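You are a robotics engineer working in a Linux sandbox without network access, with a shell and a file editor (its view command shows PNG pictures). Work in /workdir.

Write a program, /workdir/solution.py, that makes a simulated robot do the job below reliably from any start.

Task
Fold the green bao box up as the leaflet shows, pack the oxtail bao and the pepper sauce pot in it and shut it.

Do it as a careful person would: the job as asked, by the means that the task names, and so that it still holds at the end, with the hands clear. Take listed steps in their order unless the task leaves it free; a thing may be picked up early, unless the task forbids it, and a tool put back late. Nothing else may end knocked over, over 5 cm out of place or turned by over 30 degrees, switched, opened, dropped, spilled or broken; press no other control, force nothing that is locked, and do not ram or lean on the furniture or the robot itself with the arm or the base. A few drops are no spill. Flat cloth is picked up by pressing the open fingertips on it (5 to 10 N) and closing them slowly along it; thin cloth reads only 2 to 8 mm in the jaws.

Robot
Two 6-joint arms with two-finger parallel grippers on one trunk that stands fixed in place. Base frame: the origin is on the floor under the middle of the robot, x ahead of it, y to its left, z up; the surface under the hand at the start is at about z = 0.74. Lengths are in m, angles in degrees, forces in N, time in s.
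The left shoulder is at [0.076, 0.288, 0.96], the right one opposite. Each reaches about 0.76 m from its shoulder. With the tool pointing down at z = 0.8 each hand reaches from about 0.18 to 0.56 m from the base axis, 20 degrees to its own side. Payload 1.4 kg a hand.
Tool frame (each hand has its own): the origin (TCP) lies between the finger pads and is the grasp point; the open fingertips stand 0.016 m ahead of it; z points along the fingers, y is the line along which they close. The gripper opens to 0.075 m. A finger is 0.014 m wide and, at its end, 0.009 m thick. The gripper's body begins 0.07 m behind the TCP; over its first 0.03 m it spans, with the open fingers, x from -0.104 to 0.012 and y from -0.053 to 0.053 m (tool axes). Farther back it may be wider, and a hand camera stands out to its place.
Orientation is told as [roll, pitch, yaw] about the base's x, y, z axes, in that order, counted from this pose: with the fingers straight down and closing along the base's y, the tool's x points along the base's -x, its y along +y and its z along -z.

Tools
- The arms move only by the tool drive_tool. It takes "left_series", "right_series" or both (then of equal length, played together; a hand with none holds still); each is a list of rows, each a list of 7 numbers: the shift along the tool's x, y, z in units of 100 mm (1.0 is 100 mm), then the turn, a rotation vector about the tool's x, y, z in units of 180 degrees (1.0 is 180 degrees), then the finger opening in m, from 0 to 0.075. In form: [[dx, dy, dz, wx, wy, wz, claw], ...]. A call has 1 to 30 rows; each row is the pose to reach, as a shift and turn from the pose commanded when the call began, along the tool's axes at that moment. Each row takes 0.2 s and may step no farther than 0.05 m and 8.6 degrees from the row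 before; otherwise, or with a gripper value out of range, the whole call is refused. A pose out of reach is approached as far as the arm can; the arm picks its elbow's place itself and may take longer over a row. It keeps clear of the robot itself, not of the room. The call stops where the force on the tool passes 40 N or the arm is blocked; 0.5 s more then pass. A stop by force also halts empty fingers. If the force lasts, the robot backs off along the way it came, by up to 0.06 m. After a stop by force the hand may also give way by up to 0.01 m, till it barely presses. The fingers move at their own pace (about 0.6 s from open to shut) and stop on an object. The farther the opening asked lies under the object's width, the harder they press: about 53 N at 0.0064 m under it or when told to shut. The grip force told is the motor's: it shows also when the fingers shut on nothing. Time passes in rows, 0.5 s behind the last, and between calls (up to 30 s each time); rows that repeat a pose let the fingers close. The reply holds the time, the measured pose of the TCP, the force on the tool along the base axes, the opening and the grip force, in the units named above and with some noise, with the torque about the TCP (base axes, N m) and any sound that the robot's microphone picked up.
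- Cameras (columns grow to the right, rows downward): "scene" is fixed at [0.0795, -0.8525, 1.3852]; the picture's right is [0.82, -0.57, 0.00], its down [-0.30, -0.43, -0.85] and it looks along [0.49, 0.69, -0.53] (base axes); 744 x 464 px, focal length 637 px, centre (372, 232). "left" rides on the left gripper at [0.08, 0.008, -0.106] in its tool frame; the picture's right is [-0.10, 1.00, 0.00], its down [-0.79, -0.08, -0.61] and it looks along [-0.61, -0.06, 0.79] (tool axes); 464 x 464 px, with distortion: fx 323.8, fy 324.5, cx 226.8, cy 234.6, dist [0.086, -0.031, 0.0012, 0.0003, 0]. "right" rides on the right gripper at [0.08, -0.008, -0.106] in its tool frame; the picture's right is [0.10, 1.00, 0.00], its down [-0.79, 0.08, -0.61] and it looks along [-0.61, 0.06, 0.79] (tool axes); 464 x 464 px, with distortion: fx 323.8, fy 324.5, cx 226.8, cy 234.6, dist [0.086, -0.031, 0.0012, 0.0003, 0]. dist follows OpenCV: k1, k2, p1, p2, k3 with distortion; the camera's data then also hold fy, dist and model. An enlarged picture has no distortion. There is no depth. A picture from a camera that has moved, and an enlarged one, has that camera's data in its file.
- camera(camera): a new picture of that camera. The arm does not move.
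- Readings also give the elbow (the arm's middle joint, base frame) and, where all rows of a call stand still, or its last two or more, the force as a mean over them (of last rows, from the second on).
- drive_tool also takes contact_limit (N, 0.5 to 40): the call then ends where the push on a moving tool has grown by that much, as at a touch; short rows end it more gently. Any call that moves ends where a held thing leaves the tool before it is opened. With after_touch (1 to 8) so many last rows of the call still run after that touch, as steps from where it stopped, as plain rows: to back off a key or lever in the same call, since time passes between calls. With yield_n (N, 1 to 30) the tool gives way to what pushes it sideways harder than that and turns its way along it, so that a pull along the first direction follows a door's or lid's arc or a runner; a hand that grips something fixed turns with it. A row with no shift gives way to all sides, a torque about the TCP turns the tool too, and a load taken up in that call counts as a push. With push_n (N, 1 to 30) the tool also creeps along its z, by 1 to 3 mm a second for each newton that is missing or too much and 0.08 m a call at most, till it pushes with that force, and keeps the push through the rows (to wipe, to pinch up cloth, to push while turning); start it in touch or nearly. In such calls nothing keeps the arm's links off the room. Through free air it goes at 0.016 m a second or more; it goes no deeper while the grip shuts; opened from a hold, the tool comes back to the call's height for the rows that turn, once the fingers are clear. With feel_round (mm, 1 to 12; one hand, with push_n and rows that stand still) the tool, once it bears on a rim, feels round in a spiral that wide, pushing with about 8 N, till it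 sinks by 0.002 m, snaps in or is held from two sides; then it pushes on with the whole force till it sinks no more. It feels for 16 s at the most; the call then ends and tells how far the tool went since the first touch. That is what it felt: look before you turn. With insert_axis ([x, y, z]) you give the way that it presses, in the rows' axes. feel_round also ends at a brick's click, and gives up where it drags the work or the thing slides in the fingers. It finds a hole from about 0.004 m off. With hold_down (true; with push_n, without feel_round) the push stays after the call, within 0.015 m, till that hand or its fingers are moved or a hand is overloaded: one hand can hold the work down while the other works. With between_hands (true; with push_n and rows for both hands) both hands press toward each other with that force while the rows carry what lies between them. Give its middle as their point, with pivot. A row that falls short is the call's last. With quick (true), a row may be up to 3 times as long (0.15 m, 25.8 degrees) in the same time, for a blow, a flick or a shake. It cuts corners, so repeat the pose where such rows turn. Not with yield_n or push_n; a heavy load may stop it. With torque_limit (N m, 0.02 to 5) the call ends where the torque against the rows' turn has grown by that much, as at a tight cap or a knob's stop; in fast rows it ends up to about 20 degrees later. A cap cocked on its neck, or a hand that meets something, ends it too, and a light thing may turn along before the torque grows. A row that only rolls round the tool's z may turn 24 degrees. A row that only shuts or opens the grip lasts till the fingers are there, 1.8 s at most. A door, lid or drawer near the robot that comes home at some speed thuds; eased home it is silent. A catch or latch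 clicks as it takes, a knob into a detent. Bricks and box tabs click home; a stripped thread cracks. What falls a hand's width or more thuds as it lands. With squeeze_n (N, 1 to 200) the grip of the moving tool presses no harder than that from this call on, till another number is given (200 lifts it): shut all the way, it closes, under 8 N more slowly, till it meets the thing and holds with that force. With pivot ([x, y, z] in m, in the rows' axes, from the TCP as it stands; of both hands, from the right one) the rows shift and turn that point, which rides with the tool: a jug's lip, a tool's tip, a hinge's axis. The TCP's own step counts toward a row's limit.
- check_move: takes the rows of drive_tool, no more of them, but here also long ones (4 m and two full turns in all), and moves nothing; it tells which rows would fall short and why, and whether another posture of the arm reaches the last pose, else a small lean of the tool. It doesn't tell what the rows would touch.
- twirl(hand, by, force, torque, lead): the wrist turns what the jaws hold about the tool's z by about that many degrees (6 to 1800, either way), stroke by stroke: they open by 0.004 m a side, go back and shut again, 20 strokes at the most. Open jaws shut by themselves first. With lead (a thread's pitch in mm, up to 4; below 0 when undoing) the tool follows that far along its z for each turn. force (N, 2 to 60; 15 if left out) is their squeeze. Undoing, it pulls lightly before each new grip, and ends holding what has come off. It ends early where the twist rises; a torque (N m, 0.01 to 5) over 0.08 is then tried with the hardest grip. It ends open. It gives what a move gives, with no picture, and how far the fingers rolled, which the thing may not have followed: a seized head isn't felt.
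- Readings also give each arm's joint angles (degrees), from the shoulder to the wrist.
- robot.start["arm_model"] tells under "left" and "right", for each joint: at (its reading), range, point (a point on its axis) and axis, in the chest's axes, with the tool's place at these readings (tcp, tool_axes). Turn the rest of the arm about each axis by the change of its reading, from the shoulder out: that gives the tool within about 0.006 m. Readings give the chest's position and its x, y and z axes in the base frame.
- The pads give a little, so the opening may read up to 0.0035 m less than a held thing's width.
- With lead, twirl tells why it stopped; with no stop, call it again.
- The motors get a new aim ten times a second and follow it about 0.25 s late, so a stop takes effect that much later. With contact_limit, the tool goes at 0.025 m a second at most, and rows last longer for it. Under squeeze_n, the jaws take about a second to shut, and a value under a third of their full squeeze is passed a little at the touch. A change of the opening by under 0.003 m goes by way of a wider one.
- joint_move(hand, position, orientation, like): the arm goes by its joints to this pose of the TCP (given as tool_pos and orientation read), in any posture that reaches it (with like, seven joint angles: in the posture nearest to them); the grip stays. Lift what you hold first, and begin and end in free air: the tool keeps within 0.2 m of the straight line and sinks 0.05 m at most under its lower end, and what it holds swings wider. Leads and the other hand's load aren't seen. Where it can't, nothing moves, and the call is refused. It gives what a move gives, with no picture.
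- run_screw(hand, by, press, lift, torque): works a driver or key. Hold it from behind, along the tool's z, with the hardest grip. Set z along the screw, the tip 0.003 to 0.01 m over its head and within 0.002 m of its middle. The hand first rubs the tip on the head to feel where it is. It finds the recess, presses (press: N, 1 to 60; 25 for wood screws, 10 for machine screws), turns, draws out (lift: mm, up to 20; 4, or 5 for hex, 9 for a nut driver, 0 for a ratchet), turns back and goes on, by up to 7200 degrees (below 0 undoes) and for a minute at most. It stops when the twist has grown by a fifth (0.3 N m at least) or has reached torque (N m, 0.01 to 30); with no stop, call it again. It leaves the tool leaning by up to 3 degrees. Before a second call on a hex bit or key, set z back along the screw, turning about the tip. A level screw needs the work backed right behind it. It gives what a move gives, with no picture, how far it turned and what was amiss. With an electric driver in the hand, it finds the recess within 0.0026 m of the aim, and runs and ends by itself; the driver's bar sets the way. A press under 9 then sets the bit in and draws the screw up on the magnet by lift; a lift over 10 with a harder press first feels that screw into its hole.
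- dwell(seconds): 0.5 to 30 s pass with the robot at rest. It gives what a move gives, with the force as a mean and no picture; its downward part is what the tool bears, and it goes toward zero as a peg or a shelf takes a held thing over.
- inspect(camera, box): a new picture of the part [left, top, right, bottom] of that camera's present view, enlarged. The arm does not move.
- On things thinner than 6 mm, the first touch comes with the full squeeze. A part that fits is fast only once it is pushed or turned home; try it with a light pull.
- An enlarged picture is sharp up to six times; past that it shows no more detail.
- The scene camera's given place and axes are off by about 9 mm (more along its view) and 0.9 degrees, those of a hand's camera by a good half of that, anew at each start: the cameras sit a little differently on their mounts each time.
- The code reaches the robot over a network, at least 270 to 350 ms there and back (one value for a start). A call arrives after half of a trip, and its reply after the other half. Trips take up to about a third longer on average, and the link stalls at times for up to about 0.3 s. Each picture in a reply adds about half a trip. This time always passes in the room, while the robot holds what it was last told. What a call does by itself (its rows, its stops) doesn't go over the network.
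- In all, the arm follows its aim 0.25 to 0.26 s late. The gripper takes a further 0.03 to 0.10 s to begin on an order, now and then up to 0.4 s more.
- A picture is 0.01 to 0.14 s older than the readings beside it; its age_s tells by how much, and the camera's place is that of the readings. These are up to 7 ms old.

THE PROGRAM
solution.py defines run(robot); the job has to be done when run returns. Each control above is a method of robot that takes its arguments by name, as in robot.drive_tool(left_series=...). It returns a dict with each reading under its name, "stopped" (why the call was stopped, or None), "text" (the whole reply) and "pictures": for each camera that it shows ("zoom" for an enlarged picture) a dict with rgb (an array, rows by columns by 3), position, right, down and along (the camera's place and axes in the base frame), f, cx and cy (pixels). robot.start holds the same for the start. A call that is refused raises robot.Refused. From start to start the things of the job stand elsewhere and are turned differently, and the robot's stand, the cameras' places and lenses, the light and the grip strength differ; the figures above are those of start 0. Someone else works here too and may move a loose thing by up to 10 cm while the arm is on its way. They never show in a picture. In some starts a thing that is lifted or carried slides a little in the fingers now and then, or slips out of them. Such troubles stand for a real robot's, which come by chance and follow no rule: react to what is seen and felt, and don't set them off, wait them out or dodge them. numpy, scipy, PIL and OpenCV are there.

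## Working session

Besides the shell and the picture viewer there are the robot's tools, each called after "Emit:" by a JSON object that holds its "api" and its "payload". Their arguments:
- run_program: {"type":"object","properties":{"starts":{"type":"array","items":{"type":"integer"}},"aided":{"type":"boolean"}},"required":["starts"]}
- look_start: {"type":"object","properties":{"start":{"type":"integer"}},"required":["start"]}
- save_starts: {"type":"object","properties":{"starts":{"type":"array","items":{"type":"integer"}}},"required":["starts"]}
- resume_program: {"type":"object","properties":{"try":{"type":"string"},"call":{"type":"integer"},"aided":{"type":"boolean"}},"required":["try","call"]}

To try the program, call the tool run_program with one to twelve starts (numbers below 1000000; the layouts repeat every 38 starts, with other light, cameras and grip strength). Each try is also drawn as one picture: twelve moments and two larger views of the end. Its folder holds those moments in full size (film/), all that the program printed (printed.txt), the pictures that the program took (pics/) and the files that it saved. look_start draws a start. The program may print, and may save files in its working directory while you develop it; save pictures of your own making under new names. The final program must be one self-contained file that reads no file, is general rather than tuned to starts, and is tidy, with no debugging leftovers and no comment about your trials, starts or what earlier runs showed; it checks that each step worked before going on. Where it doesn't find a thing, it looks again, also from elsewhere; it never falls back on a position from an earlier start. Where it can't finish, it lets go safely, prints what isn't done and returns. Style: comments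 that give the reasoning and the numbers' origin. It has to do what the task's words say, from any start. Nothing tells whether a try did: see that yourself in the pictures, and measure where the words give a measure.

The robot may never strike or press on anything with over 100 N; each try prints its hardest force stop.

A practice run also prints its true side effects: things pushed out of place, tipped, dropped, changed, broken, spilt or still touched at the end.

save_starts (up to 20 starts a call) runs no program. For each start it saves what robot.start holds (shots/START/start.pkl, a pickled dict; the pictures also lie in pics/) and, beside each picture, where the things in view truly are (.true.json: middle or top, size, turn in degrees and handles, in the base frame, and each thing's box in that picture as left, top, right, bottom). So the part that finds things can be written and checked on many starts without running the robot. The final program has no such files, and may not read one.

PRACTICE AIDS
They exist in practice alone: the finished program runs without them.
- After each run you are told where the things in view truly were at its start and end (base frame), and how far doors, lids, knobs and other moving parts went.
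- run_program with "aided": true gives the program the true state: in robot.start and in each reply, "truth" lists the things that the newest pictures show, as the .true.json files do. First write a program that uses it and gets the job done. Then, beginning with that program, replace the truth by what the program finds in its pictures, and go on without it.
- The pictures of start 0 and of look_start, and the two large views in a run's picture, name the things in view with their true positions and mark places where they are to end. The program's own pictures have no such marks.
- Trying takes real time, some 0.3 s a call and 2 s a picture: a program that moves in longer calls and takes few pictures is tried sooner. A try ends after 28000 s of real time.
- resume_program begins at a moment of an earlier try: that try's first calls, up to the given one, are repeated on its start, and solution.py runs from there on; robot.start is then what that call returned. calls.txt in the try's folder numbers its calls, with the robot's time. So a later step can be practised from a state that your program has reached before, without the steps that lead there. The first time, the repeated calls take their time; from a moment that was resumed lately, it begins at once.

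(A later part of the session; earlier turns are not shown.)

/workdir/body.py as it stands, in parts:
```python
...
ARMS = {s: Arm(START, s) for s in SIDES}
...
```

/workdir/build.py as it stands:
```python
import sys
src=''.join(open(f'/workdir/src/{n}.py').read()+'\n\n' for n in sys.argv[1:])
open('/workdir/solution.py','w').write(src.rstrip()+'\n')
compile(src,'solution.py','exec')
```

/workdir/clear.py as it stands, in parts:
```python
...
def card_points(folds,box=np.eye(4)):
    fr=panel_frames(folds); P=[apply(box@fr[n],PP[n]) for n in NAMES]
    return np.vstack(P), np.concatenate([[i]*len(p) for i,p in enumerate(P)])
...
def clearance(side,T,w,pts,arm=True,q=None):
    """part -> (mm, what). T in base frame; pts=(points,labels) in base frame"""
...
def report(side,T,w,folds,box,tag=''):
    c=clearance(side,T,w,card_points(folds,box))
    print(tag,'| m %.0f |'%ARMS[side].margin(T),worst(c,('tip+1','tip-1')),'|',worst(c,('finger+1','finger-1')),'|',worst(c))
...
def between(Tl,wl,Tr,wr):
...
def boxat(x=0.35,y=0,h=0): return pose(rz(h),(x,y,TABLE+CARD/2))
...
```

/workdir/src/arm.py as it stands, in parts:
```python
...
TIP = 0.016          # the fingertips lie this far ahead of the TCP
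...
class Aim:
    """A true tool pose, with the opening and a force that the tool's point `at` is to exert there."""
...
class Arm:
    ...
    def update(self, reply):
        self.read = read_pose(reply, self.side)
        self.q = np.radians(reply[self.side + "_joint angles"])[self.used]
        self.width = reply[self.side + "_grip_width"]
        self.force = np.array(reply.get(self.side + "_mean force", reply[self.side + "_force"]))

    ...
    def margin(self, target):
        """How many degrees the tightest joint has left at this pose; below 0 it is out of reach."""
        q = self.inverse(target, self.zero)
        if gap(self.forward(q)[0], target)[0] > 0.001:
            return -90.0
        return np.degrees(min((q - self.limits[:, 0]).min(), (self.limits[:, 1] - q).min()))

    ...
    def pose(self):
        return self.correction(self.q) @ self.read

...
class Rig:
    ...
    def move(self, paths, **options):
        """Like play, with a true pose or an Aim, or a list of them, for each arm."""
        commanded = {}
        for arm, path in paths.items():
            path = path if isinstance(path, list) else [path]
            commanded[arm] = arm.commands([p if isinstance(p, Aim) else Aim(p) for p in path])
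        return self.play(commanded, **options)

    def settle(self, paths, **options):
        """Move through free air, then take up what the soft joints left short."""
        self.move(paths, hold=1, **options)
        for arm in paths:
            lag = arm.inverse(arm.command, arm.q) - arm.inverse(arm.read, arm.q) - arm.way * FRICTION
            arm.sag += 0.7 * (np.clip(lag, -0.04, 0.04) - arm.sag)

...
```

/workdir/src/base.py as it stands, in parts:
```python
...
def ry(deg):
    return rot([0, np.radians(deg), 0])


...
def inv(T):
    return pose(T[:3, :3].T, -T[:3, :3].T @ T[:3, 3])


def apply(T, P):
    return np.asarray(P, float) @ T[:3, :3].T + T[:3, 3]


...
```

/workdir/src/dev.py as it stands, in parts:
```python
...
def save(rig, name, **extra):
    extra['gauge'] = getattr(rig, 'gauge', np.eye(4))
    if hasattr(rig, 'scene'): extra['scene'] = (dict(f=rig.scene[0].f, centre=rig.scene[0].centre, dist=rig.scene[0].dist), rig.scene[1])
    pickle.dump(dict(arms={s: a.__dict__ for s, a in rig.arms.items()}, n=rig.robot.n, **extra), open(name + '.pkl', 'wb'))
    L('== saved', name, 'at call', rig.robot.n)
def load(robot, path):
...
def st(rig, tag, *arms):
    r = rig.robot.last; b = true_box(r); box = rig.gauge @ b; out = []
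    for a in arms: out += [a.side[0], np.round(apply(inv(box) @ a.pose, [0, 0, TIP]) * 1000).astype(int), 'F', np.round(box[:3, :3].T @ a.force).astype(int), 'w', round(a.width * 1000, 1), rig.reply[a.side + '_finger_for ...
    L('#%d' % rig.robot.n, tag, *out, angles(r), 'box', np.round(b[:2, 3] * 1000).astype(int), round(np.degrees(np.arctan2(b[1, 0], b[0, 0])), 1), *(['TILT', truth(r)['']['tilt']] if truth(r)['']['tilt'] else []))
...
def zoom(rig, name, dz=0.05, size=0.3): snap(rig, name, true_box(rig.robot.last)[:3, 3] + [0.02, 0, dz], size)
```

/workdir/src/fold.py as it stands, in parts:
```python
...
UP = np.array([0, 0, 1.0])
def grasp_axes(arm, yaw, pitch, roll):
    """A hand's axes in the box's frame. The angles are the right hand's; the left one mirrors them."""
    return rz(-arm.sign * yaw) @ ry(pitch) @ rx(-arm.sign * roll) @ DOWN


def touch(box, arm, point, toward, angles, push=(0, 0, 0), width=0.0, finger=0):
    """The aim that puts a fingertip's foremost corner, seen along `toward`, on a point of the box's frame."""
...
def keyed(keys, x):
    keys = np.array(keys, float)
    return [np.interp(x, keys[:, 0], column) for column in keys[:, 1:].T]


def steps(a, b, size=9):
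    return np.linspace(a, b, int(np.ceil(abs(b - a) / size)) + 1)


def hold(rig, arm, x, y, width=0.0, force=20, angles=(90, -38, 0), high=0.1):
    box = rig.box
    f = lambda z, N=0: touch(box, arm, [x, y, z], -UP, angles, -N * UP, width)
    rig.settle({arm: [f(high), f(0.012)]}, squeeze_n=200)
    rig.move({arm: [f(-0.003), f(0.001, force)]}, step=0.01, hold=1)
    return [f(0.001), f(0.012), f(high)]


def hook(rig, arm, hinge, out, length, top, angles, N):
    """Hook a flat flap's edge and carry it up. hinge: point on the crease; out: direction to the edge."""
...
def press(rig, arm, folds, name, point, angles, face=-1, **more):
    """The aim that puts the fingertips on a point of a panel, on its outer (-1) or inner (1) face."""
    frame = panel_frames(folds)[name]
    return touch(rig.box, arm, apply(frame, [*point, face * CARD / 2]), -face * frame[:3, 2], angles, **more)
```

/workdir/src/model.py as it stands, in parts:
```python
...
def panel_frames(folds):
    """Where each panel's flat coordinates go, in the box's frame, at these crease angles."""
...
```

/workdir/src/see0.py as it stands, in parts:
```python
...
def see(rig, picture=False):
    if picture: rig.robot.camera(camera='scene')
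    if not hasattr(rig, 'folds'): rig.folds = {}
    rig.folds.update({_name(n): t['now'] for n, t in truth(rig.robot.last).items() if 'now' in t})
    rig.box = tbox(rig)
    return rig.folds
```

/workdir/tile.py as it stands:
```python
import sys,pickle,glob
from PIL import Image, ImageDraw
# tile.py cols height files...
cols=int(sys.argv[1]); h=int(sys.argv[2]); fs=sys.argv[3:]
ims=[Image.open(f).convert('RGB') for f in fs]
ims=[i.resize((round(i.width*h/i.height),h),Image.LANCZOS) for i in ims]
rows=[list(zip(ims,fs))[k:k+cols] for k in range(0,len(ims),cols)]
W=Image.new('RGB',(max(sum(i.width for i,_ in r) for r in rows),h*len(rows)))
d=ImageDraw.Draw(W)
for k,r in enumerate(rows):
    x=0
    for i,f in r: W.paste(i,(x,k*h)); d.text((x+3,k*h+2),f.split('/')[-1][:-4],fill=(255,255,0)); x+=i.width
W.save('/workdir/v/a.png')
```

Emit:
{"api": "resume_program", "payload": {"try": "032_start0", "call": 115, "aided": true}}

```text
start 0: the program ran to its end; ended at 306 s after 37 calls; force stops 0; side effects: none; picture: runs/037_start0/film.png
truly, at the start (base frame, m): green bao box middle [0.37, -0.074, 0.741], turned -84.0 degrees; oxtail bao middle [0.436, 0.278, 0.761], turned 51.0 degrees; green bao box inside top [0.374, -0.074, 0.742], turned -84.0 degrees; pepper sauce pot middle [0.504, -0.331, 0.756], turned -177.0 degrees; green bao box left wall top middle [0.354, 0.085, 0.741], turned to 0.0 degrees (shut 90.0, open 0.0); green bao box left outer wall middle [0.358, 0.049, 0.741], turned to -0.0 degrees (shut 90.0, open 0.0); green bao box left inner wall middle [0.351, 0.12, 0.741], turned to 0.0 degrees (shut 90.0, open 0.0); green bao box left front ear middle [0.272, 0.029, 0.741], turned to -0.0 degrees (shut 90.0,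 open 0.0); green bao box left back ear middle [0.446, 0.047, 0.741], turned to 0.0 degrees (shut 90.0, open 0.0); green bao box right wall top middle [0.387, -0.234, 0.741], turned to 0.0 degrees (shut 90.0, open 0.0); green bao box right inner wall middle [0.39, -0.269, 0.741], turned to 0.0 degrees (shut 90.0, open 0.0); green bao box right outer wall middle [0.383, -0.198, 0.741], turned to -0.0 degrees (shut 90.0, open 0.0); green bao box right front ear middle [0.294, -0.196, 0.741], turned to -0.0 degrees (shut 90.0, open 0.0); green bao box front wall middle [0.282, -0.083, 0.741], turned to 0.0 degrees (shut 90.0, open 0.0); green bao box right back ear middle [0.469, -0.178, 0.741], turned to 0.0 degrees (shut 90.0, open 0.0); green bao box back wall middle [0.46, -0.065, 0.741], turned to -0.0 degrees (shut 90.0, open 0.0)
truly, at the end (base frame, m): green bao box middle [0.368, -0.019, 0.741], turned -78.0 degrees; oxtail bao middle [0.418, 0.5, 0.761], turned 50.0 degrees; green bao box inside top [0.372, -0.018, 0.742], turned -78.0 degrees; pepper sauce pot middle [0.362, -0.425, 0.756], turned -177.0 degrees; green bao box left lid wing middle [0.466, 0.111, 0.844], turned to 13.8 degrees (shut 90.0, open 0.0); green bao box left back ear middle [0.409, 0.102, 0.774], turned to 28.8 degrees (shut 90.0, open 0.0); green bao box right inner wall middle [0.409, -0.21, 0.741], turned to 0.5 degrees (shut 90.0, open 0.0); green bao box left inner wall middle [0.327, 0.172, 0.742], turned to 1.1 degrees (shut 90.0, open 0.0); green bao box right wall top middle [0.401, -0.176, 0.741], turned to -0.5 degrees (shut 90.0, open 0.0); green bao box left wall top middle [0.335, 0.138, 0.741], turned to 1.1 degrees (shut 90.0, open 0.0); green bao box right outer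 wall middle [0.394, -0.141, 0.741], turned to 0.0 degrees (shut 90.0, open 0.0); green bao box right back ear middle [0.465, -0.114, 0.767], turned to -1.1 degrees (shut 90.0, open 0.0); green bao box left outer wall middle [0.342, 0.103, 0.741], turned to 0.0 degrees (shut 90.0, open 0.0); green bao box right lid wing middle [0.516, -0.098, 0.84], turned to 0.1 degrees (shut 90.0, open 0.0); green bao box right front ear middle [0.306, -0.148, 0.742], turned to 1.3 degrees (shut 90.0, open 0.0); green bao box lid middle [0.493, 0.008, 0.84], turned to 0.1 degrees (shut 90.0, open 0.0)
truly, parts that move: green bao box left wall top turns from 90 (shut) to 0 (open) degrees: 0 at the start, -0.3 to 4.8 on the way, 1.1 at the end; green bao box left outer wall turns from 90 (shut) to 0 (open) degrees: -0 at the start, -8.7 to 0.2 on the way, 0 at the end; green bao box left inner wall turns from 90 (shut) to 0 (open) degrees: 0 at the start, 0 to 1.7 on the way, 1.1 at the end; green bao box left front ear turns from 90 (shut) to 0 (open) degrees: -0 at the start, -0 to -0 on the way, 0 at the end; green bao box left back ear turns from 90 (shut) to 0 (open) degrees: 0 at the start, 0 to 67.1 on the way, 28.8 at the end; green bao box right wall top turns from 90 (shut) to 0 (open) degrees: 0 at the start, -0.5 to 0.1 on the way, -0.5 at the end; green bao box right inner wall turns from 90 (shut) to 0 (open) degrees: 0 at the start, 0 to 0.6 on the way, 0.5 at the end; green bao box right outer wall turns from 90 (shut) to 0 (open) degrees: -0 at the start, -0.1 to 1.7 on the way, 0 at the end
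```

```bash
cd /workdir; R=$(ls -d runs/*|tail -1); cat $R/log.txt $R/printed.txt; python3 tile.py 3 330 $R/s_*
```

```text
resume left off by [0.0006, 0.2]
resume right off by [0.0007, 0.2828]
#116 begin  box [373, -7] 14.0
#118 held r [23, -28, 2] F [0, -2, 18] w 45.3 0.0  box [374, -7] 14.1
#121 caught l [89, 145, 0] F [-1, 6, 2] w 0.0 40.4  box [374, -7] 14.1
#122 carried l [89, 114, 47] F [-2, 3, 2] w 0.0 40.5 lbe=67 box [374, -7] 14.1
#123 let go l [90, 157, 47] F [1, -1, 1] w 0.0 40.8 lbe=31 box [374, -7] 14.1
== saved ear at call 124
#126 held r [-28, -62, 3] F [0, 1, 16] w 0.2 35.6 lbe=31 box [374, -6] 14.1
#127 before l [93, 144, 39] F [-1, -1, 0] w 19.7 0.1 lbe=31 box [374, -6] 14.1
#128 round l [96, 109, 20] F [2, 0, 1] w 19.7 0.0 lbe=32 box [374, -6] 14.1
#129 pinched l [93, 110, 19] F [0, 0, 0] w 0.7 31.5 lbe=40 box [374, -6] 14.1
#130 back 20 l [87, 108, 31] F [3, -1, -1] w 1.3 32.6 bw=14 lbe=46 box [374, -6] 14.0
#131 back 40 l [79, 107, 40] F [1, -1, -3] w 3.3 17.0 bw=24 lbe=50 rfe=1 row=1 box [374, -6] 14.4 TILT 1
#132 back 60 l [71, 106, 44] F [2, -1, -2] w 5.1 17.1 bw=36 lbe=53 rfe=1 box [372, -5] 15.3
#133 back 80 l [58, 105, 48] F [1, 2, 4] w 5.0 18.9 bw=52 lbe=54 rfe=1 box [372, -6] 15.3
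#135 back l [78, 112, 36] F [0, 1, 1] w 3.0 10.7 bw=31 lbe=37 rfe=1 box [372, -6] 15.0
#136 open l [75, 112, 35] F [0, 1, 0] w 25.2 0.1 bw=19 lbe=35 rfe=1 box [372, -6] 15.0
#137 off l [59, 160, 54] F [1, 0, 1] w 25.2 0.1 bw=19 lbe=32 rfe=1 box [372, -6] 15.0
#138 entry l [185, 175, 30] F [-5, 0, 7] w 0.0 36.8 bw=19 lbe=32 rfe=1 box [372, -6] 15.2
#139 under l [197, 114, 26] F [2, 9, 9] w 0.0 36.6 bw=17 lbe=31 llw=2 rfe=1 box [381, -9] 9.4
#140 push 60 l [104, 92, 62] F [3, 2, -3] w 0.0 36.2 bw=54 lbe=31 llw=24 l=4 rfe=1 box [382, -10] 8.2
#141 push 90 l [56, 89, 58] F [1, 5, 4] w 0.0 36.5 bw=91 lbe=47 llw=13 rfe=1 box [382, -10] 8.2
#142 push 118 l [56, 86, 59] F [7, 8, 7] w 0.0 36.5 bw=92 lbe=47 llw=13 rfe=1 box [382, -10] 8.4
#143 eased l [102, 90, 60] F [3, 0, -2] w 0.0 36.9 bw=60 lbe=32 llw=17 rfe=1 box [382, -11] 8.4
#146 held r [-1, -196, 3] F [1, 0, 18] w 74.8 0.0 bw=50 lbe=32 llw=16 rfe=1 box [372, -18] 11.1 TILT 1
#147 over l [52, 58, 42] F [5, 1, 2] w 0.0 36.5 bw=106 lbe=32 liw=2 llw=14 low=-9 lwt=5 rfe=1 row=2 box [369, -19] 11.8 TILT 2
#150 eased l [101, 69, 57] F [3, 0, -1] w 0.0 35.9 bw=60 lbe=29 liw=1 llw=14 lwt=1 rbe=-1 rfe=1 box [368, -19] 12.1
== saved back at call 152
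```

View /workdir/v/a.png

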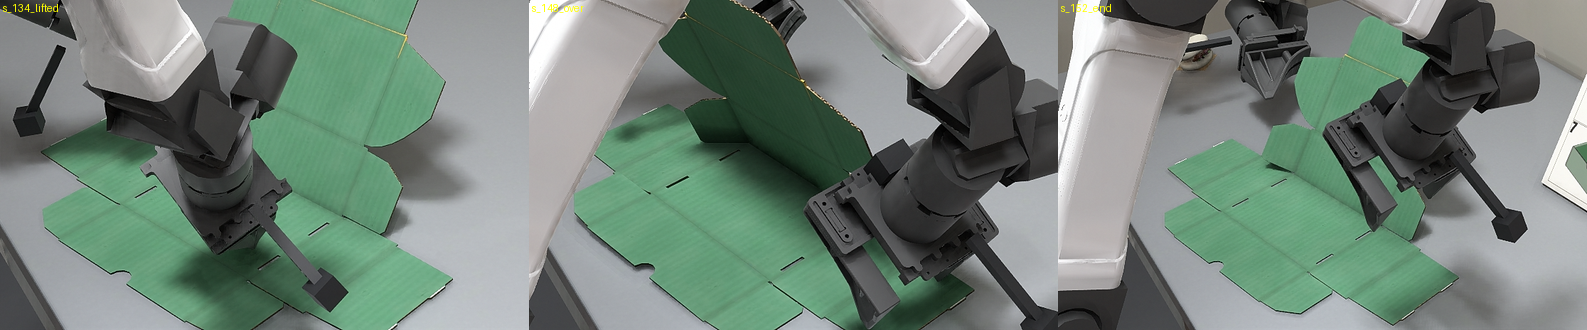

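```bash
cd /workdir
cat > plan5.py <<'E'
from clear import *
Lh,Rh=ARMS['left'],ARMS['right']
box=boxat(0.375,0,14)
for b,l,w in ((40,0,0),(50,0,-15),(50,0,-30),(65,0,-15),(65,0,-30),(80,0,-30),(90,0,10),(105,0,25),(115,0,25),(125,0,25)):
  out=[]
  for psi in (-30,-15,0,15,30,45,55):
    G=pose(grasp_axes(Lh,psi,0,90),(0.186,0.0825+0.046,0))
    F={'back':b,'lid':l,'left wing':w,'front':0}; T=box@panel_frames(F)['left wing']@G
    c=clearance('left',T,0.002,card_points(F,box))
    out.append('%d:%d/%d'%(psi,Lh.margin(T),min(v[0] for k,v in c.items() if not k.startswith(('tip','finger')))))
  print(b,l,w,*out)
E
python3 plan5.py
```

```text
40 0 0 -30:-41/-30 -15:-28/-17 0:7/1 15:7/19 30:-7/36 45:-90/25 55:-90/6
50 0 -15 -30:-58/-65 -15:-58/-38 0:-11/-20 15:-90/2 30:-90/24 45:-90/25 55:-90/6
50 0 -30 -30:-54/-107 -15:-90/-70 0:-24/-45 15:-90/-24 30:-90/-1 45:-90/23 55:-90/5
65 0 -15 -30:-69/-48 -15:-71/-25 0:-8/-1 15:-7/24 30:4/36 45:3/25 55:0/6
65 0 -30 -30:-67/-74 -15:-71/-39 0:-21/-18 15:-90/8 30:-90/34 45:-90/24 55:-90/5
80 0 -30 -30:-82/-38 -15:-26/-16 0:-69/9 15:-27/37 30:-1/36 45:9/24 55:12/5
90 0 10 -30:-81/-21 -15:-61/-1 0:-14/27 15:24/40 30:34/36 45:45/25 55:54/6
105 0 25 -30:-93/-33 -15:-81/-17 0:-58/5 15:-14/26 30:8/36 45:20/24 55:29/6
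115 0 25 -30:-99/-51 -15:-90/-28 0:-76/-7 15:-47/13 30:0/31 45:10/24 55:19/6
125 0 25 -30:-104/-76 -15:-96/-38 0:-87/-21 15:-72/1 30:-35/19 45:2/24 55:10/6
```

```bash
cd /workdir; cat > src/walls.py <<'E'
BACK_KEYS = [(45, 0.085, 0, 0, 76), (65, 0.065, 10, 20, 62), (85, 0.058, 20, 15, 60),
             (100, 0.055, 25, 5, 60), (120, 0.052, 28, -5, 55), (145, 0.052, 25, -20, 45)]


def behind_back(rig, arm, a, y=0.066):
    r, *angles = keyed(BACK_KEYS, a)
    return press(rig, arm, {"back": a}, "back", (0.056 + r, arm.sign * y), angles)


def on_wing(rig, arm, back, wing, twist, out=0.050, grip=None, lid=0):
    name = arm.side + " wing"
    frame = panel_frames({"back": back, "lid": lid, name: wing})[name]
    return Aim(rig.box @ frame @ pose(grasp_axes(arm, twist, 0, 90), (0.186, arm.sign * (0.0825 + out), 0)), grip)


def crack_wing(rig):
    Lh, Rh = rig.left, rig.right
    rig.move({Lh: touch(rig.box, Lh, [0.15, 0.17, 0.1], -UP, (0, -5, 0))})
    up = hold(rig, Rh, 0.108, -0.02, 0.0, 20, (90, -33, 0)); st(rig, 'held', Rh)
    hook(rig, Lh, np.array([0.18, 0.0825, 0]), (0, 1, 0), 0.0583, 50, (0, -5, 0), 4)
    rig.move({Rh: up})


def raise_back(rig):
    Lh, Rh = rig.left, rig.right
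    up = hold(rig, Rh, -0.04, -0.06, 0.0, 20, (90, -38, -20)); st(rig, 'held', Rh)
    w = rig.folds['left wing']
    rig.settle({Lh: [on_wing(rig, Lh, 0, 45, 0, 0.11, 0.02), on_wing(rig, Lh, 0, w + 4, 0, 0.09, 0.02)]}); st(rig, 'before', Lh)
    rig.move({Lh: on_wing(rig, Lh, 0, w + 7, 0, 0.048)}, step=0.012); st(rig, 'round', Lh)
    rig.move({Lh: on_wing(rig, Lh, 0, w + 7, 0, 0.048, 0.0)}, hold=5, squeeze_n=35); st(rig, 'pinched', Lh)
    for k in ((30, 30, 5), (60, 28, 22), (90, 25, 42), (115, 25, 50)):
        rig.move({Lh: on_wing(rig, Lh, *k, 0.048)}, step=0.015, hold=1); st(rig, 'back %d' % k[0], Lh)
    for k in ((90, 10, 48), (88, -15, 48), (86, -32, 48), (80, 0, 40), (60, 5, 28)):
        rig.move({Lh: on_wing(rig, Lh, *k, 0.048)}, step=0.015, hold=1); st(rig, 'wing %d' % k[1], Lh)
    rig.move({Lh: on_wing(rig, Lh, 60, 5, 28, grip=0.03)}, hold=2, squeeze_n=200); st(rig, 'open', Lh)
    rig.move({Lh: on_wing(rig, Lh, 60, 10, 28, 0.1)}); st(rig, 'off', Lh)
    rig.move({Rh: up}); see(rig); save(rig, 'back1')


def overfold_back(rig):
    Lh, Rh = rig.left, rig.right
    a = rig.folds['back'] - 10
    rig.move({Lh: Aim(pose(None, (0.02, 0.04, 0)) @ behind_back(rig, Lh, a, 0.175).target, 0.0)})
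    up = hold(rig, Rh, -0.0, -0.2, 0.075, 20, (90, -38, 0)); st(rig, 'held', Rh)
    rig.settle({Lh: behind_back(rig, Lh, a, 0.175)}); st(rig, 'entry', Lh)
    rig.move({Lh: behind_back(rig, Lh, a)}); st(rig, 'under', Lh); zoom(rig, 'under')
    for b in (80, 110, 147):
        rig.move({Lh: [behind_back(rig, Lh, x) for x in steps(a, b)]}, hold=1); st(rig, 'push %d' % b, Lh); a = b
    zoom(rig, 'over')
    rig.robot.dwell(seconds=5)
    rig.move({Lh: [behind_back(rig, Lh, x) for x in steps(147, 68)]}); st(rig, 'eased', Lh)
    rig.move({Lh: behind_back(rig, Lh, 68, 0.19), Rh: up}); zoom(rig, 'end', 0.08, 0.4)
E
cat > src/g2.py <<'E'
def run(robot):
    rig, d = load(robot, '032_start0/placed'); Lh, Rh = rig.left, rig.right
    see(rig, True); st(rig, 'begin')
    crack_wing(rig); see(rig); save(rig, 'wing')
    raise_back(rig)
    overfold_back(rig); save(rig, 'back')
E
python3 build.py base model vision0 arm calib dev see0 fold move walls g2
```

```text
(no output)
```

Emit:
{"api": "resume_program", "payload": {"try": "032_start0", "call": 115, "aided": true}}

```text
start 0: the program ran to its end; ended at 313 s after 41 calls; force stops 0; side effects: none; picture: runs/038_start0/film.png
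truly, at the start (base frame, m): green bao box middle [0.37, -0.074, 0.741], turned -84.0 degrees; oxtail bao middle [0.436, 0.278, 0.761], turned 51.0 degrees; green bao box inside top [0.374, -0.074, 0.742], turned -84.0 degrees; pepper sauce pot middle [0.504, -0.331, 0.756], turned -177.0 degrees; green bao box left wall top middle [0.354, 0.085, 0.741], turned to 0.0 degrees (shut 90.0, open 0.0); green bao box left outer wall middle [0.358, 0.049, 0.741], turned to -0.0 degrees (shut 90.0, open 0.0); green bao box left inner wall middle [0.351, 0.12, 0.741], turned to 0.0 degrees (shut 90.0, open 0.0); green bao box left front ear middle [0.272, 0.029, 0.741], turned to -0.0 degrees (shut 90.0, open 0.0); green bao box left back ear middle [0.446, 0.047, 0.741], turned to 0.0 degrees (shut 90.0, open 0.0); green bao box right wall top middle [0.387, -0.234, 0.741], turned to 0.0 degrees (shut 90.0, open 0.0); green bao box right inner wall middle [0.39, -0.269, 0.741], turned to 0.0 degrees (shut 90.0, open 0.0); green bao box right outer wall middle [0.383, -0.198, 0.741], turned to -0.0 degrees (shut 90.0, open 0.0); green bao box right front ear middle [0.294, -0.196, 0.741], turned to -0.0 degrees (shut 90.0, open 0.0); green bao box front wall middle [0.282, -0.083, 0.741], turned to 0.0 degrees (shut 90.0, open 0.0); green bao box right back ear middle [0.469, -0.178, 0.741], turned to 0.0 degrees (shut 90.0, open 0.0); green bao box back wall middle [0.46, -0.065, 0.741], turned to -0.0 degrees (shut 90.0, open 0.0)
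truly, at the end (base frame, m): green bao box middle [0.374, -0.007, 0.741], turned -76.0 degrees; oxtail bao middle [0.418, 0.5, 0.761], turned 50.0 degrees; green bao box inside top [0.378, -0.006, 0.742], turned -76.0 degrees; pepper sauce pot middle [0.362, -0.425, 0.756], turned -177.0 degrees; green bao box left back ear middle [0.408, 0.119, 0.772], turned to -0.1 degrees (shut 90.0, open 0.0); green bao box left inner wall middle [0.326, 0.183, 0.741], turned to 0.3 degrees (shut 90.0, open 0.0); green bao box left lid wing middle [0.432, 0.119, 0.86], turned to 1.3 degrees (shut 90.0, open 0.0); green bao box right inner wall middle [0.422, -0.197, 0.741], turned to 0.6 degrees (shut 90.0, open 0.0); green bao box left wall top middle [0.335, 0.148, 0.741], turned to -0.1 degrees (shut 90.0, open 0.0); green bao box right wall top middle [0.413, -0.162, 0.741], turned to -0.7 degrees (shut 90.0, open 0.0); green bao box right lid wing middle [0.485, -0.09, 0.859], turned to 0.3 degrees (shut 90.0, open 0.0); green bao box left outer wall middle [0.343, 0.114, 0.741], turned to 0.0 degrees (shut 90.0, open 0.0); green bao box right back ear middle [0.464, -0.101, 0.772], turned to -1.0 degrees (shut 90.0, open 0.0); green bao box right outer wall middle [0.404, -0.128, 0.741], turned to 0.0 degrees (shut 90.0, open 0.0); green bao box right front ear middle [0.316, -0.138, 0.742], turned to 1.3 degrees (shut 90.0, open 0.0); green bao box back wall middle [0.437, 0.009, 0.773], turned to 75.1 degrees (shut 90.0, open 0.0)
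truly, parts that move: green bao box left wall top turns from 90 (shut) to 0 (open) degrees: 0 at the start, -0.3 to 0 on the way, -0.1 at the end; green bao box left outer wall turns from 90 (shut) to 0 (open) degrees: -0 at the start, -0.6 to 0.1 on the way, 0 at the end; green bao box left inner wall turns from 90 (shut) to 0 (open) degrees: 0 at the start, 0 to 0.4 on the way, 0.3 at the end; green bao box left front ear turns from 90 (shut) to 0 (open) degrees: -0 at the start, -0 to -0 on the way, 0 at the end; green bao box left back ear turns from 90 (shut) to 0 (open) degrees: 0 at the start, -0.1 to 0.1 on the way, -0.1 at the end; green bao box right wall top turns from 90 (shut) to 0 (open) degrees: 0 at the start, -0.7 to 0.1 on the way, -0.7 at the end; green bao box right inner wall turns from 90 (shut) to 0 (open) degrees: 0 at the start, 0 to 0.8 on the way, 0.6 at the end; green bao box right outer wall turns from 90 (shut) to 0 (open) degrees: -0 at the start, -0 to 2.6 on the way, 0 at the end
```

```bash
cd /workdir; R=$(ls -d runs/*|tail -1); cat $R/log.txt $R/printed.txt; python3 tile.py 3 330 $R/s_*
```

```text
resume left off by [0.0006, 0.2]
resume right off by [0.0007, 0.2828]
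#116 begin  box [373, -7] 14.0
#119 held r [106, -17, 1] F [0, 1, 19] w 0.0 41.1  box [373, -7] 13.9
#122 caught l [182, 145, -1] F [-2, 7, 2] w 0.0 40.9  box [373, -7] 13.9
#123 carried l [183, 124, 45] F [-1, 3, 2] w 0.0 40.3 llw=52 box [373, -7] 13.9
#124 let go l [184, 167, 41] F [7, -4, -1] w 0.0 40.7 llw=23 box [373, -7] 13.9
== saved wing at call 125
#127 held r [-35, -62, 3] F [1, 1, 16] w 0.0 40.7 llw=23 box [374, -7] 13.8
#128 before l [185, 150, 32] F [0, -1, 1] w 20.0 0.0 llw=23 box [374, -7] 13.8
#129 round l [184, 109, 17] F [-1, 0, 1] w 20.0 0.1 llw=23 box [374, -7] 14.0
#130 pinched l [185, 110, 16] F [-2, 0, 0] w 1.1 52.3 llw=29 box [374, -7] 14.0
#131 back 30 l [162, 110, 74] F [2, -2, -2] w 1.2 32.7 bw=26 llw=31 l=2 box [374, -7] 14.0
#132 back 60 l [108, 110, 116] F [1, -1, -2] w 1.2 33.4 bw=56 llw=28 l=2 rfe=1 row=1 box [374, -7] 14.0 TILT 1
#133 back 90 l [46, 113, 124] F [2, 1, -1] w 1.1 31.9 bw=84 llw=26 l=4 rfe=2 row=2 box [374, -7] 14.0 TILT 2
#134 back 115 l [-1, 117, 107] F [1, 3, 2] w 1.1 32.7 bw=105 llw=29 l=9 rfe=1 row=1 box [374, -7] 14.4 TILT 1
#135 wing 10 l [50, 123, 115] F [-1, 0, -1] w 1.2 31.8 bw=88 llw=11 l=3 rfe=1 box [374, -7] 14.2
#136 wing -15 l [72, 122, 115] F [1, 1, -1] w 1.2 32.0 bw=86 llw=-14 l=2 rfe=1 box [374, -7] 14.2
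#137 wing -32 l [86, 117, 114] F [-1, 1, -2] w 1.2 32.0 bw=84 llw=-32 l=2 rfe=1 tf=-1 box [374, -7] 14.0
#138 wing 0 l [77, 121, 115] F [2, 0, 0] w 1.2 33.1 bw=78 l=2 rfe=1 tf=-1 box [374, -7] 14.0
#139 wing 5 l [114, 118, 105] F [-1, -1, 0] w 1.2 32.3 bw=58 llw=6 l=3 rfe=1 tf=-1 box [374, -7] 14.0
#140 open l [114, 118, 106] F [0, -1, 0] w 30.3 0.4 bw=54 llw=3 l=1 rfe=1 tf=-1 box [374, -7] 14.0
#141 off l [104, 167, 112] F [4, 0, -1] w 30.3 0.0 bw=42 llw=1 rfe=1 box [374, -7] 14.0
== saved back1 at call 142
#145 held r [-2, -197, 3] F [-2, -1, 19] w 75.0 0.0 bw=42 llw=1 rfe=1 box [374, -7] 14.2
#146 entry l [134, 176, 35] F [1, 0, 0] w 0.0 40.9 bw=42 llw=1 rfe=1 box [374, -7] 14.1
#147 under l [138, 70, 37] F [0, 2, 1] w 0.0 40.8 bw=42 llw=1 rfe=2 row=2 tf=-1 box [374, -7] 14.1 TILT 2
#149 push 80 l [77, 68, 54] F [-2, 1, 1] w 0.0 40.5 bw=71 llw=1 rfe=2 row=3 box [374, -7] 14.0 TILT 4
#150 push 110 l [50, 61, 54] F [4, 0, 0] w 0.0 40.4 bw=101 llw=1 rbe=-1 rfe=1 box [374, -7] 14.1
#151 push 147 l [21, 55, 41] F [1, -1, 1] w 0.0 40.6 bw=136 llw=1 rbe=-1 rfe=1 box [374, -7] 14.1
#154 eased l [85, 70, 50] F [-1, 0, 1] w 0.0 41.1 bw=75 llw=1 rbe=-1 rfe=1 box [374, -7] 14.1
== saved back at call 156
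```

View /workdir/v/a.png

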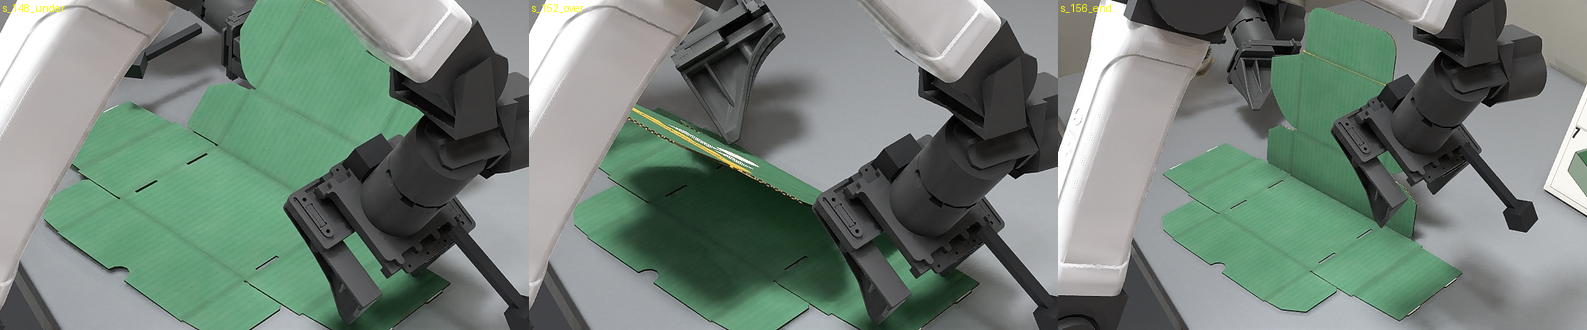

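```bash
cd /workdir
cat > src/ears.py <<'E'
def ear_aim(rig, arm, wall, a, z=0.040, r=0.040, push=0.0):
    """The aim that holds an ear at this angle with the corner of a fingertip."""
    name = "%s %s ear" % (arm.side, wall)
    far = 1 if wall == "back" else -1
    folds = {wall: rig.folds[wall], name: a}
    if wall == "back":
        angles, more = keyed([(0, 90, -55, 0), (60, 90, -55, 0), (110, 90, -50, -15), (160, 90, -45, -22)], a), {}
    else:
        angles, more = (90, -48, 0), dict(width=np.interp(a, [30, 80], [0.0, 0.06]), finger=arm.sign)
    normal = panel_frames(folds)[name][:3, 2]
    return press(rig, arm, folds, name, (far * (0.056 + z), arm.sign * (0.0886 + r)), angles, push=push * normal, **more)
E
cat > plan5.py <<'E'
from clear import *
exec(open('src/fold.py').read()); exec(open('src/ears.py').read())
Lh,Rh=ARMS['left'],ARMS['right']
class R: box=boxat(0.375,0,0); folds={'back':82,'front':86}
for wall in ('back','front'):
  for a in (-15,0,30,60,90,110,130,160):
    F=dict(R.folds); F['right %s ear'%wall]=max(a,0)
    if wall=='front': F['right back ear']=88
    m=[]
    for h in (-20,-10,10,20):
        R.box=boxat(0.375,0,h); m.append(round(Rh.margin(ear_aim(R,Rh,wall,a).target)))
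    R.box=boxat(0.375,0,0); A=ear_aim(R,Rh,wall,a)
    report('right',A.target,A.grip,F,R.box,f'{wall} {a} {m}')
print(grasp_axes(Rh,90,0,0)[:,1],grasp_axes(Lh,90,0,0)[:,1])
E
python3 plan5.py
```

```text
back -15 [39, 36, 26, 13] | m 34 | tip+1-right back ear 6 | finger+1-right wing -4 | body-right wing -2
back 0 [36, 36, 25, 11] | m 34 | tip+1-right back ear -4 | finger+1-right back ear -0 | body-right wing 0
back 30 [31, 37, 25, 11] | m 34 | tip+1-right back ear -1 | finger-1-right wing 1 | body-right wing -2
back 60 [29, 38, 29, 14] | m 34 | tip+1-right back ear 1 | finger+1-right back ear 4 | body-right wing -4
back 90 [25, 34, 38, 31] | m 43 | tip+1-right back ear 1 | finger+1-right back ear 5 | body-right wing 9
back 110 [23, 29, 45, 40] | m 37 | tip-1-right back ear 1 | finger-1-right back ear 5 | body-right front ear 17
back 130 [27, 31, 46, 44] | m 37 | tip-1-right back ear 1 | finger-1-right back ear 5 | body-right front ear 17
back 160 [32, 35, 47, 50] | m 40 | tip-1-right back ear 1 | finger-1-right back ear 5 | body-right wing 14
front -15 [11, 18, 31, 14] | m 29 | tip-1-right front ear 7 | finger-1-right front ear 7 | camera-table 41
front 0 [11, 19, 29, 12] | m 31 | tip-1-right front ear -3 | finger-1-right front ear -0 | camera-table 35
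front 30 [15, 24, 30, 14] | m 36 | tip-1-right front ear -1 | finger-1-right front ear 2 | camera-table 33
front 60 [16, 24, 34, 17] | m 36 | tip-1-right front ear 0 | finger-1-right front ear 4 | camera-table 34
front 90 [19, 26, 39, 22] | m 36 | tip-1-right front ear 1 | finger-1-right front ear 3 | camera-right inner 33
front 110 [22, 28, 41, 25] | m 37 | tip-1-right front ear 1 | finger-1-right front ear 4 | camera-right inner 23
front 130 [23, 28, 41, 28] | m 36 | tip-1-right front ear 1 | finger-1-right front ear 3 | camera-right inner 24
front 160 [23, 27, 42, 31] | m 33 | tip-1-right front ear 1 | finger-1-right front ear 3 | camera-right inner 23
[-1.  0.  0.] [1. 0. 0.]
```

```bash
cd /workdir; cat > src/ears.py <<'E'
def fold_front(rig):
    Lh, Rh = rig.left, rig.right
    rig.move({Rh: touch(rig.box, Rh, [-0.12, -0.08, 0.1], -UP, (90, -15, 0))})
    up = hold(rig, Lh, -0.005, 0.0, 0.045, 25, high=0.13); st(rig, 'held', Lh)
    hook(rig, Rh, np.array([-0.056, -0.035, 0]), (-1, 0, 0), 0.0663, 75, (90, -15, 0), 7)
    rig.move({Lh: up}); a = see(rig)['front'] - 12
    up = hold(rig, Lh, 0.0, 0.2, 0.075, 20, high=0.13); st(rig, 'held', Lh)

    def f(a, push=0):
        normal = panel_frames({"front": a})["front"][:3, 2]
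        angles = keyed([(15, 90, -15, -15), (60, 90, -15, -12), (150, 90, -15, -8)], a)
        return press(rig, Rh, {"front": a}, "front", (-0.056 - 0.050, -0.04), angles, push=push * normal)
    rig.move({Rh: [f(x, np.interp(x, [100, 150], [1, 6])) for x in steps(a, 150)]}, hold=1); st(rig, 'over', Rh); zoom(rig, 'over')
    rig.robot.dwell(seconds=5)
    rig.move({Rh: [f(x) for x in steps(150, 68)] + [touch(rig.box, Rh, [-0.1, -0.06, 0.12], -UP, (90, -15, 0))]}); st(rig, 'eased', Rh)
    rig.move({Lh: up})


def grip_front(rig, arm, force=18):
    frame = rig.box @ panel_frames(rig.folds)["front"]
    spot = apply(inv(rig.box) @ frame, [-0.056 - 0.055, arm.sign * 0.058, 0])
    R = ry(rig.folds["front"] - 90) @ grasp_axes(arm, 90, -30, 0)

    def f(lift, grip, N=0):
        return Aim(rig.box @ pose(R, spot - lift * R[:, 2]), grip, -N * UP, (0, 0, 0))
    rig.settle({arm: [f(0.09, 0.035), f(0.045, 0.035)]}, squeeze_n=200)
    rig.move({arm: f(0, 0.035)}, step=0.015)
    rig.move({arm: f(0, 0.0)}, hold=3)
    rig.move({arm: f(0, 0.0, force)}, step=0.012); st(rig, 'gripped', arm)
    return [f(0, 0.0), f(0, 0.035), f(0, 0.035), f(0, 0.035), f(0.09, 0.035)]


def ear_aim(rig, arm, wall, a, z=0.041, r=0.043, push=0.0, width=None):
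    """The aim that holds an ear at this angle with the corner of a fingertip."""
    name = "%s %s ear" % (arm.side, wall)
    far = 1 if wall == "back" else -1
    folds = {wall: rig.folds[wall], name: a}
    if wall == "back":
        angles, more = keyed([(0, 90, -60, 0), (60, 90, -60, 0), (110, 90, -50, -15), (160, 90, -45, -22)], a), {}
    else:
        angles, more = (90, -48, 0), dict(width=np.interp(a, [30, 80], [0.0, 0.06]), finger=arm.sign)
    normal = panel_frames(folds)[name][:3, 2]
    return press(rig, arm, folds, name, (far * (0.056 + z), arm.sign * (0.0886 + r)), angles, push=push * normal, **more)


def moved(aim, box, shift, grip=None):
    return Aim(pose(None, box[:3, :3] @ shift) @ aim.target, aim.grip if grip is None else grip)


def fold_back_ear(rig, arm):
    s = arm.sign
    f = lambda a, **k: ear_aim(rig, arm, "back", a, r=np.interp(a, [40, 90], [0.043, 0.036]), **k)
    rig.settle({arm: [moved(f(-18), rig.box, [0, s * 0.08, 0.05]), moved(f(-18), rig.box, [0, s * 0.04, 0])]})
    rig.move({arm: f(-18)}); st(rig, 'behind', arm)
    for a, b in ((-18, 45), (45, 100), (100, 162)):
        rig.move({arm: [f(x, push=0.5) for x in steps(a, b, 12)]}, hold=1); st(rig, 'ear %d' % b, arm)
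    zoom(rig, 'bear')
    rig.move({arm: [f(x) for x in steps(162, 70, 15)] + [moved(f(70), rig.box, [0, s * 0.05, 0.02])]}); st(rig, 'eased', arm)


def fold_front_ear(rig, arm):
    s = arm.sign
    f = lambda a, **k: ear_aim(rig, arm, "front", a, z=0.034, r=np.interp(a, [40, 90], [0.040, 0.034]), **k)
    rig.settle({arm: [moved(f(-18), rig.box, [0.02, s * 0.06, 0.05]), moved(f(-18), rig.box, [0, s * 0.04, 0])]})
    rig.move({arm: f(-18)}); st(rig, 'behind', arm)
    for a, b in ((-18, 45), (45, 125)):
        rig.move({arm: [f(x, push=0.5) for x in steps(a, b, 12)]}, hold=1); st(rig, 'ear %d' % b, arm)
    wall = panel_frames(rig.folds)["front"]
    R = ry(rig.folds["front"] - 90) @ grasp_axes(arm, 90, -48, 0)
    g = lambda w, lift=0: Aim(rig.box @ pose(R, apply(wall, [-0.056 - 0.034, s * 0.060, w / 2 - 0.001]) - R[:, 2] * (TIP + lift)), w)
    rig.move({arm: [g(0.045), g(0.025), g(0.012)]}, hold=3); st(rig, 'squeezed', arm); zoom(rig, 'fear')
    rig.move({arm: [g(0.04), g(0.04), g(0.04, 0.03), g(0.04, 0.09)]}); st(rig, 'eased', arm)


ROLL_PATH = [(0.245, 0.010, 0, -5, 20), (0.205, 0.011, 0, -5, 22), (0.178, 0.017, 0, -10, 30), (0.169, 0.036, 0, -20, 30),
             (0.151, 0.061, 0, -35, 25), (0.127, 0.078, 0.02, -40, 25), (0.098, 0.086, 0.04, -40, 25),
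             (0.071, 0.084, 0.042, -40, 22), (0.046, 0.076, 0.044, -40, 15), (0.042, 0.055, 0.044, -40, 8), (0.046, 0.032, 0.040, -40, 3)]


def roll_aim(rig, arm, y, z, width, pitch, roll):
    s = arm.sign
    return touch(rig.box, arm, [0.008, s * y, z], [0, -s, 0], (0, pitch, roll), width=width, finger=-s)


def roll_side(rig, arm):
    s = arm.sign
    hook(rig, arm, np.array([0.0, s * 0.160, 0]), (0, s, 0), 0.0674, 75, (0, -5, 0), 4)
    aims = [roll_aim(rig, arm, *k) for k in ROLL_PATH]
    rig.settle({arm: aims[0]})
    for k, aim in enumerate(aims[1:]):
        rig.move({arm: aim}, step=0.012); st(rig, 'roll %d' % k, arm)
        if k in (6, 9): zoom(rig, 'roll')
    R = grasp_axes(arm, 0, -40, 0)
    g = lambda w, lift=0: Aim(rig.box @ pose(R, np.array([0.008, s * (0.092 - max(w, 0.007) / 2), 0.032 + lift]) - R[:, 2] * TIP), w)
    rig.move({arm: [g(0.03), g(0.018), g(0.0)]}, hold=4); st(rig, 'squeezed', arm)
    rig.move({arm: [moved(g(0.007), rig.box, [0, 0, 0], 0.025)] * 3 + [moved(g(0.007), rig.box, [0, 0, 0.09], 0.025)]}); st(rig, 'off', arm); zoom(rig, 'side')
E
cat > plan5.py <<'E'
from clear import *
exec(open('src/fold.py').read()); exec(open('src/ears.py').read())
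Lh,Rh=ARMS['left'],ARMS['right']
class R: box=boxat(0.375,0,0); folds={'back':82,'front':86,'right back ear':88,'right front ear':88,'left back ear':88,'left front ear':88}
spot=apply(panel_frames(R.folds)['front'],[-.111,.058,0]); H=R.box@pose(ry(-4)@grasp_axes(Lh,90,-30,0),spot)
report('left',H,0.002,R.folds,R.box,'holder')
for k,(o,i) in zip(ROLL_PATH,((0,25),(0,40),(0,60),(12,60),(30,60),(50,60),(72,60),(90,65),(90,90),(90,120),(90,140))):
    F=dict(R.folds); F.update({'right outer':o,'right top':i/2,'right inner':i/2}); m=[]
    for h in (-20,-10,10,20):
        R.box=boxat(0.375,0,h); m.append(round(Rh.margin(roll_aim(R,Rh,*k).target)))
    R.box=boxat(0.375,0,0); A=roll_aim(R,Rh,*k)
    report('right',A.target,A.grip,F,R.box,f'{k[:2]} {m}'); print('      ',between(H,0.002,A.target,A.grip))
E
python3 plan5.py
cat > src/g2.py <<'E'
def run(robot):
    rig, d = load(robot, '038_start0/back1'); Lh, Rh = rig.left, rig.right
    see(rig, True); st(rig, 'begin')
    overfold_back(rig); see(rig)
    fold_front(rig); see(rig, True); save(rig, 'walls')
    up = grip_front(rig, Lh); see(rig)
    fold_back_ear(rig, Rh); see(rig)
    fold_front_ear(rig, Rh); see(rig); save(rig, 'rears', up=[(a.target, a.grip) for a in up])
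E
python3 - <<'E'
s=open('/workdir/src/walls.py').read()
s=s.replace("def behind_back(rig, arm, a, y=0.066):","def behind_back(rig, arm, a, y=0.066, push=0.0):")
s=s.replace("""(0.056 + r, arm.sign * y), angles)""","""(0.056 + r, arm.sign * y), angles, push=push * panel_frames({"back": a})["back"][:3, 2])""")
s=s.replace("""    for b in (80, 110, 147):
        rig.move({Lh: [behind_back(rig, Lh, x) for x in steps(a, b)]}, hold=1); st(rig, 'push %d' % b, Lh); a = b
    zoom(rig, 'over')
""","""    rig.move({Lh: [behind_back(rig, Lh, x, push=np.interp(x, [100, 152], [1, 7])) for x in steps(a, 152)]}, hold=1); st(rig, 'over', Lh)
""").replace("; zoom(rig, 'under')","").replace("; zoom(rig, 'end', 0.08, 0.4)","").replace("steps(147, 68)","steps(152, 68)")
open('/workdir/src/walls.py','w').write(s)
E
python3 build.py base model vision0 arm calib dev see0 fold move walls ears g2
```

```text
holder | m 45 | tip+1-front 0 | finger+1-front 0 | body-front 32
(0.245, 0.01) [29, 44, 50, 37] | m 60 | tip-1-table 4 | finger-1-table 17 | body-right inner 59
       body-body 178
(0.205, 0.011) [31, 45, 53, 41] | m 60 | tip-1-table 4 | finger+1-right inner -1 | body-right inner 37
       body-body 154
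(0.178, 0.017) [26, 39, 57, 47] | m 54 | tip+1-right inner 2 | finger+1-right inner -4 | body-right inner 23
       body-body 139
(0.169, 0.036) [20, 31, 57, 54] | m 44 | tip+1-right inner 1 | finger+1-right inner -0 | body-right inner 19
       body-body 132
(0.151, 0.061) [15, 21, 41, 53] | m 30 | tip+1-right inner -1 | finger+1-right inner 3 | body-right inner 12
       body-body 115
(0.127, 0.078) [16, 21, 37, 48] | m 28 | tip+1-right inner -0 | finger+1-right inner 5 | body-right inner 18
       body-finger+1 102
(0.098, 0.086) [20, 24, 39, 48] | m 30 | tip+1-right inner 1 | finger+1-right inner 7 | body-right inner 33
       body-finger+1 81
(0.071, 0.084) [27, 29, 39, 47] | m 33 | tip+1-right inner 1 | finger+1-right inner 9 | body-tuck 33
       body-finger+1 59
(0.046, 0.076) [38, 37, 41, 46] | m 38 | tip+1-right inner 1 | finger-1-right outer 8 | body-tuck 28
       body-body 39
(0.042, 0.055) [45, 42, 42, 45] | m 41 | tip+1-right inner 2 | finger-1-right top 5 | body-right top 21
       body-finger+1 31
(0.046, 0.032) [48, 45, 43, 45] | m 43 | tip+1-right inner 0 | finger-1-right outer 4 | body-right inner 7
       body-body 31
```

Emit:
{"api": "resume_program", "payload": {"try": "038_start0", "call": 142, "aided": true}}

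```text
start 0: the program ran to its end; ended at 383 s after 45 calls; force stops 2, the hardest at 62 N; side effects: none; picture: runs/039_start0/film.png
truly, at the start (base frame, m): green bao box middle [0.37, -0.074, 0.741], turned -84.0 degrees; oxtail bao middle [0.436, 0.278, 0.761], turned 51.0 degrees; green bao box inside top [0.374, -0.074, 0.742], turned -84.0 degrees; pepper sauce pot middle [0.504, -0.331, 0.756], turned -177.0 degrees; green bao box left wall top middle [0.354, 0.085, 0.741], turned to 0.0 degrees (shut 90.0, open 0.0); green bao box left outer wall middle [0.358, 0.049, 0.741], turned to -0.0 degrees (shut 90.0, open 0.0); green bao box left inner wall middle [0.351, 0.12, 0.741], turned to 0.0 degrees (shut 90.0, open 0.0); green bao box left front ear middle [0.272, 0.029, 0.741], turned to -0.0 degrees (shut 90.0, open 0.0); green bao box left back ear middle [0.446, 0.047, 0.741], turned to 0.0 degrees (shut 90.0, open 0.0); green bao box right wall top middle [0.387, -0.234, 0.741], turned to 0.0 degrees (shut 90.0, open 0.0); green bao box right inner wall middle [0.39, -0.269, 0.741], turned to 0.0 degrees (shut 90.0, open 0.0); green bao box right outer wall middle [0.383, -0.198, 0.741], turned to -0.0 degrees (shut 90.0, open 0.0); green bao box right front ear middle [0.294, -0.196, 0.741], turned to -0.0 degrees (shut 90.0, open 0.0); green bao box front wall middle [0.282, -0.083, 0.741], turned to 0.0 degrees (shut 90.0, open 0.0); green bao box right back ear middle [0.469, -0.178, 0.741], turned to 0.0 degrees (shut 90.0, open 0.0); green bao box back wall middle [0.46, -0.065, 0.741], turned to -0.0 degrees (shut 90.0, open 0.0)
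truly, at the end (base frame, m): green bao box middle [0.337, -0.094, 0.741], turned -62.0 degrees; green bao box inside top [0.341, -0.092, 0.742], turned -62.0 degrees; pepper sauce pot middle [0.362, -0.425, 0.756], turned -177.0 degrees; green bao box right front ear middle [0.313, -0.236, 0.741], turned to 0.9 degrees (shut 90.0, open 0.0); green bao box front wall middle [0.259, -0.137, 0.741], turned to -0.0 degrees (shut 90.0, open 0.0); green bao box right outer wall middle [0.396, -0.204, 0.741], turned to 0.0 degrees (shut 90.0, open 0.0); green bao box right wall top middle [0.413, -0.236, 0.741], turned to 0.7 degrees (shut 90.0, open 0.0); green bao box tuck flap middle [0.444, -0.037, 0.938], turned to -1.2 degrees (shut 90.0, open 0.0); green bao box right inner wall middle [0.43, -0.267, 0.742], turned to 0.5 degrees (shut 90.0, open 0.0); green bao box right back ear middle [0.449, -0.163, 0.771], turned to -1.1 degrees (shut 90.0, open 0.0); green bao box lid middle [0.42, -0.05, 0.857], turned to -0.3 degrees (shut 90.0, open 0.0); green bao box left lid wing middle [0.369, 0.045, 0.858], turned to -0.8 degrees (shut 90.0, open 0.0); green bao box back wall middle [0.395, -0.063, 0.773], turned to 72.1 degrees (shut 90.0, open 0.0); green bao box right lid wing middle [0.471, -0.145, 0.858], turned to 0.3 degrees (shut 90.0, open 0.0); green bao box left front ear middle [0.206, -0.036, 0.741], turned to 0.8 degrees (shut 90.0, open 0.0); green bao box left back ear middle [0.342, 0.037, 0.771], turned to -1.3 degrees (shut 90.0, open 0.0)
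truly, parts that move: green bao box left wall top turns from 90 (shut) to 0 (open) degrees: 0 at the start, -0.3 to 0.5 on the way, 0.5 at the end; green bao box left outer wall turns from 90 (shut) to 0 (open) degrees: -0 at the start, -0.5 to 0.2 on the way, -0 at the end; green bao box left inner wall turns from 90 (shut) to 0 (open) degrees: 0 at the start, 0 to 0.8 on the way, 0.8 at the end; green bao box left front ear turns from 90 (shut) to 0 (open) degrees: -0 at the start, -0 to 1.3 on the way, 0.8 at the end; green bao box left back ear turns from 90 (shut) to 0 (open) degrees: 0 at the start, -13.8 to 0.1 on the way, -1.3 at the end; green bao box right wall top turns from 90 (shut) to 0 (open) degrees: 0 at the start, -0.6 to 0.8 on the way, 0.7 at the end; green bao box right inner wall turns from 90 (shut) to 0 (open) degrees: 0 at the start, 0 to 0.6 on the way, 0.5 at the end; green bao box right outer wall turns from 90 (shut) to 0 (open) degrees: -0 at the start, -0 to 1.9 on the way, 0 at the end
```

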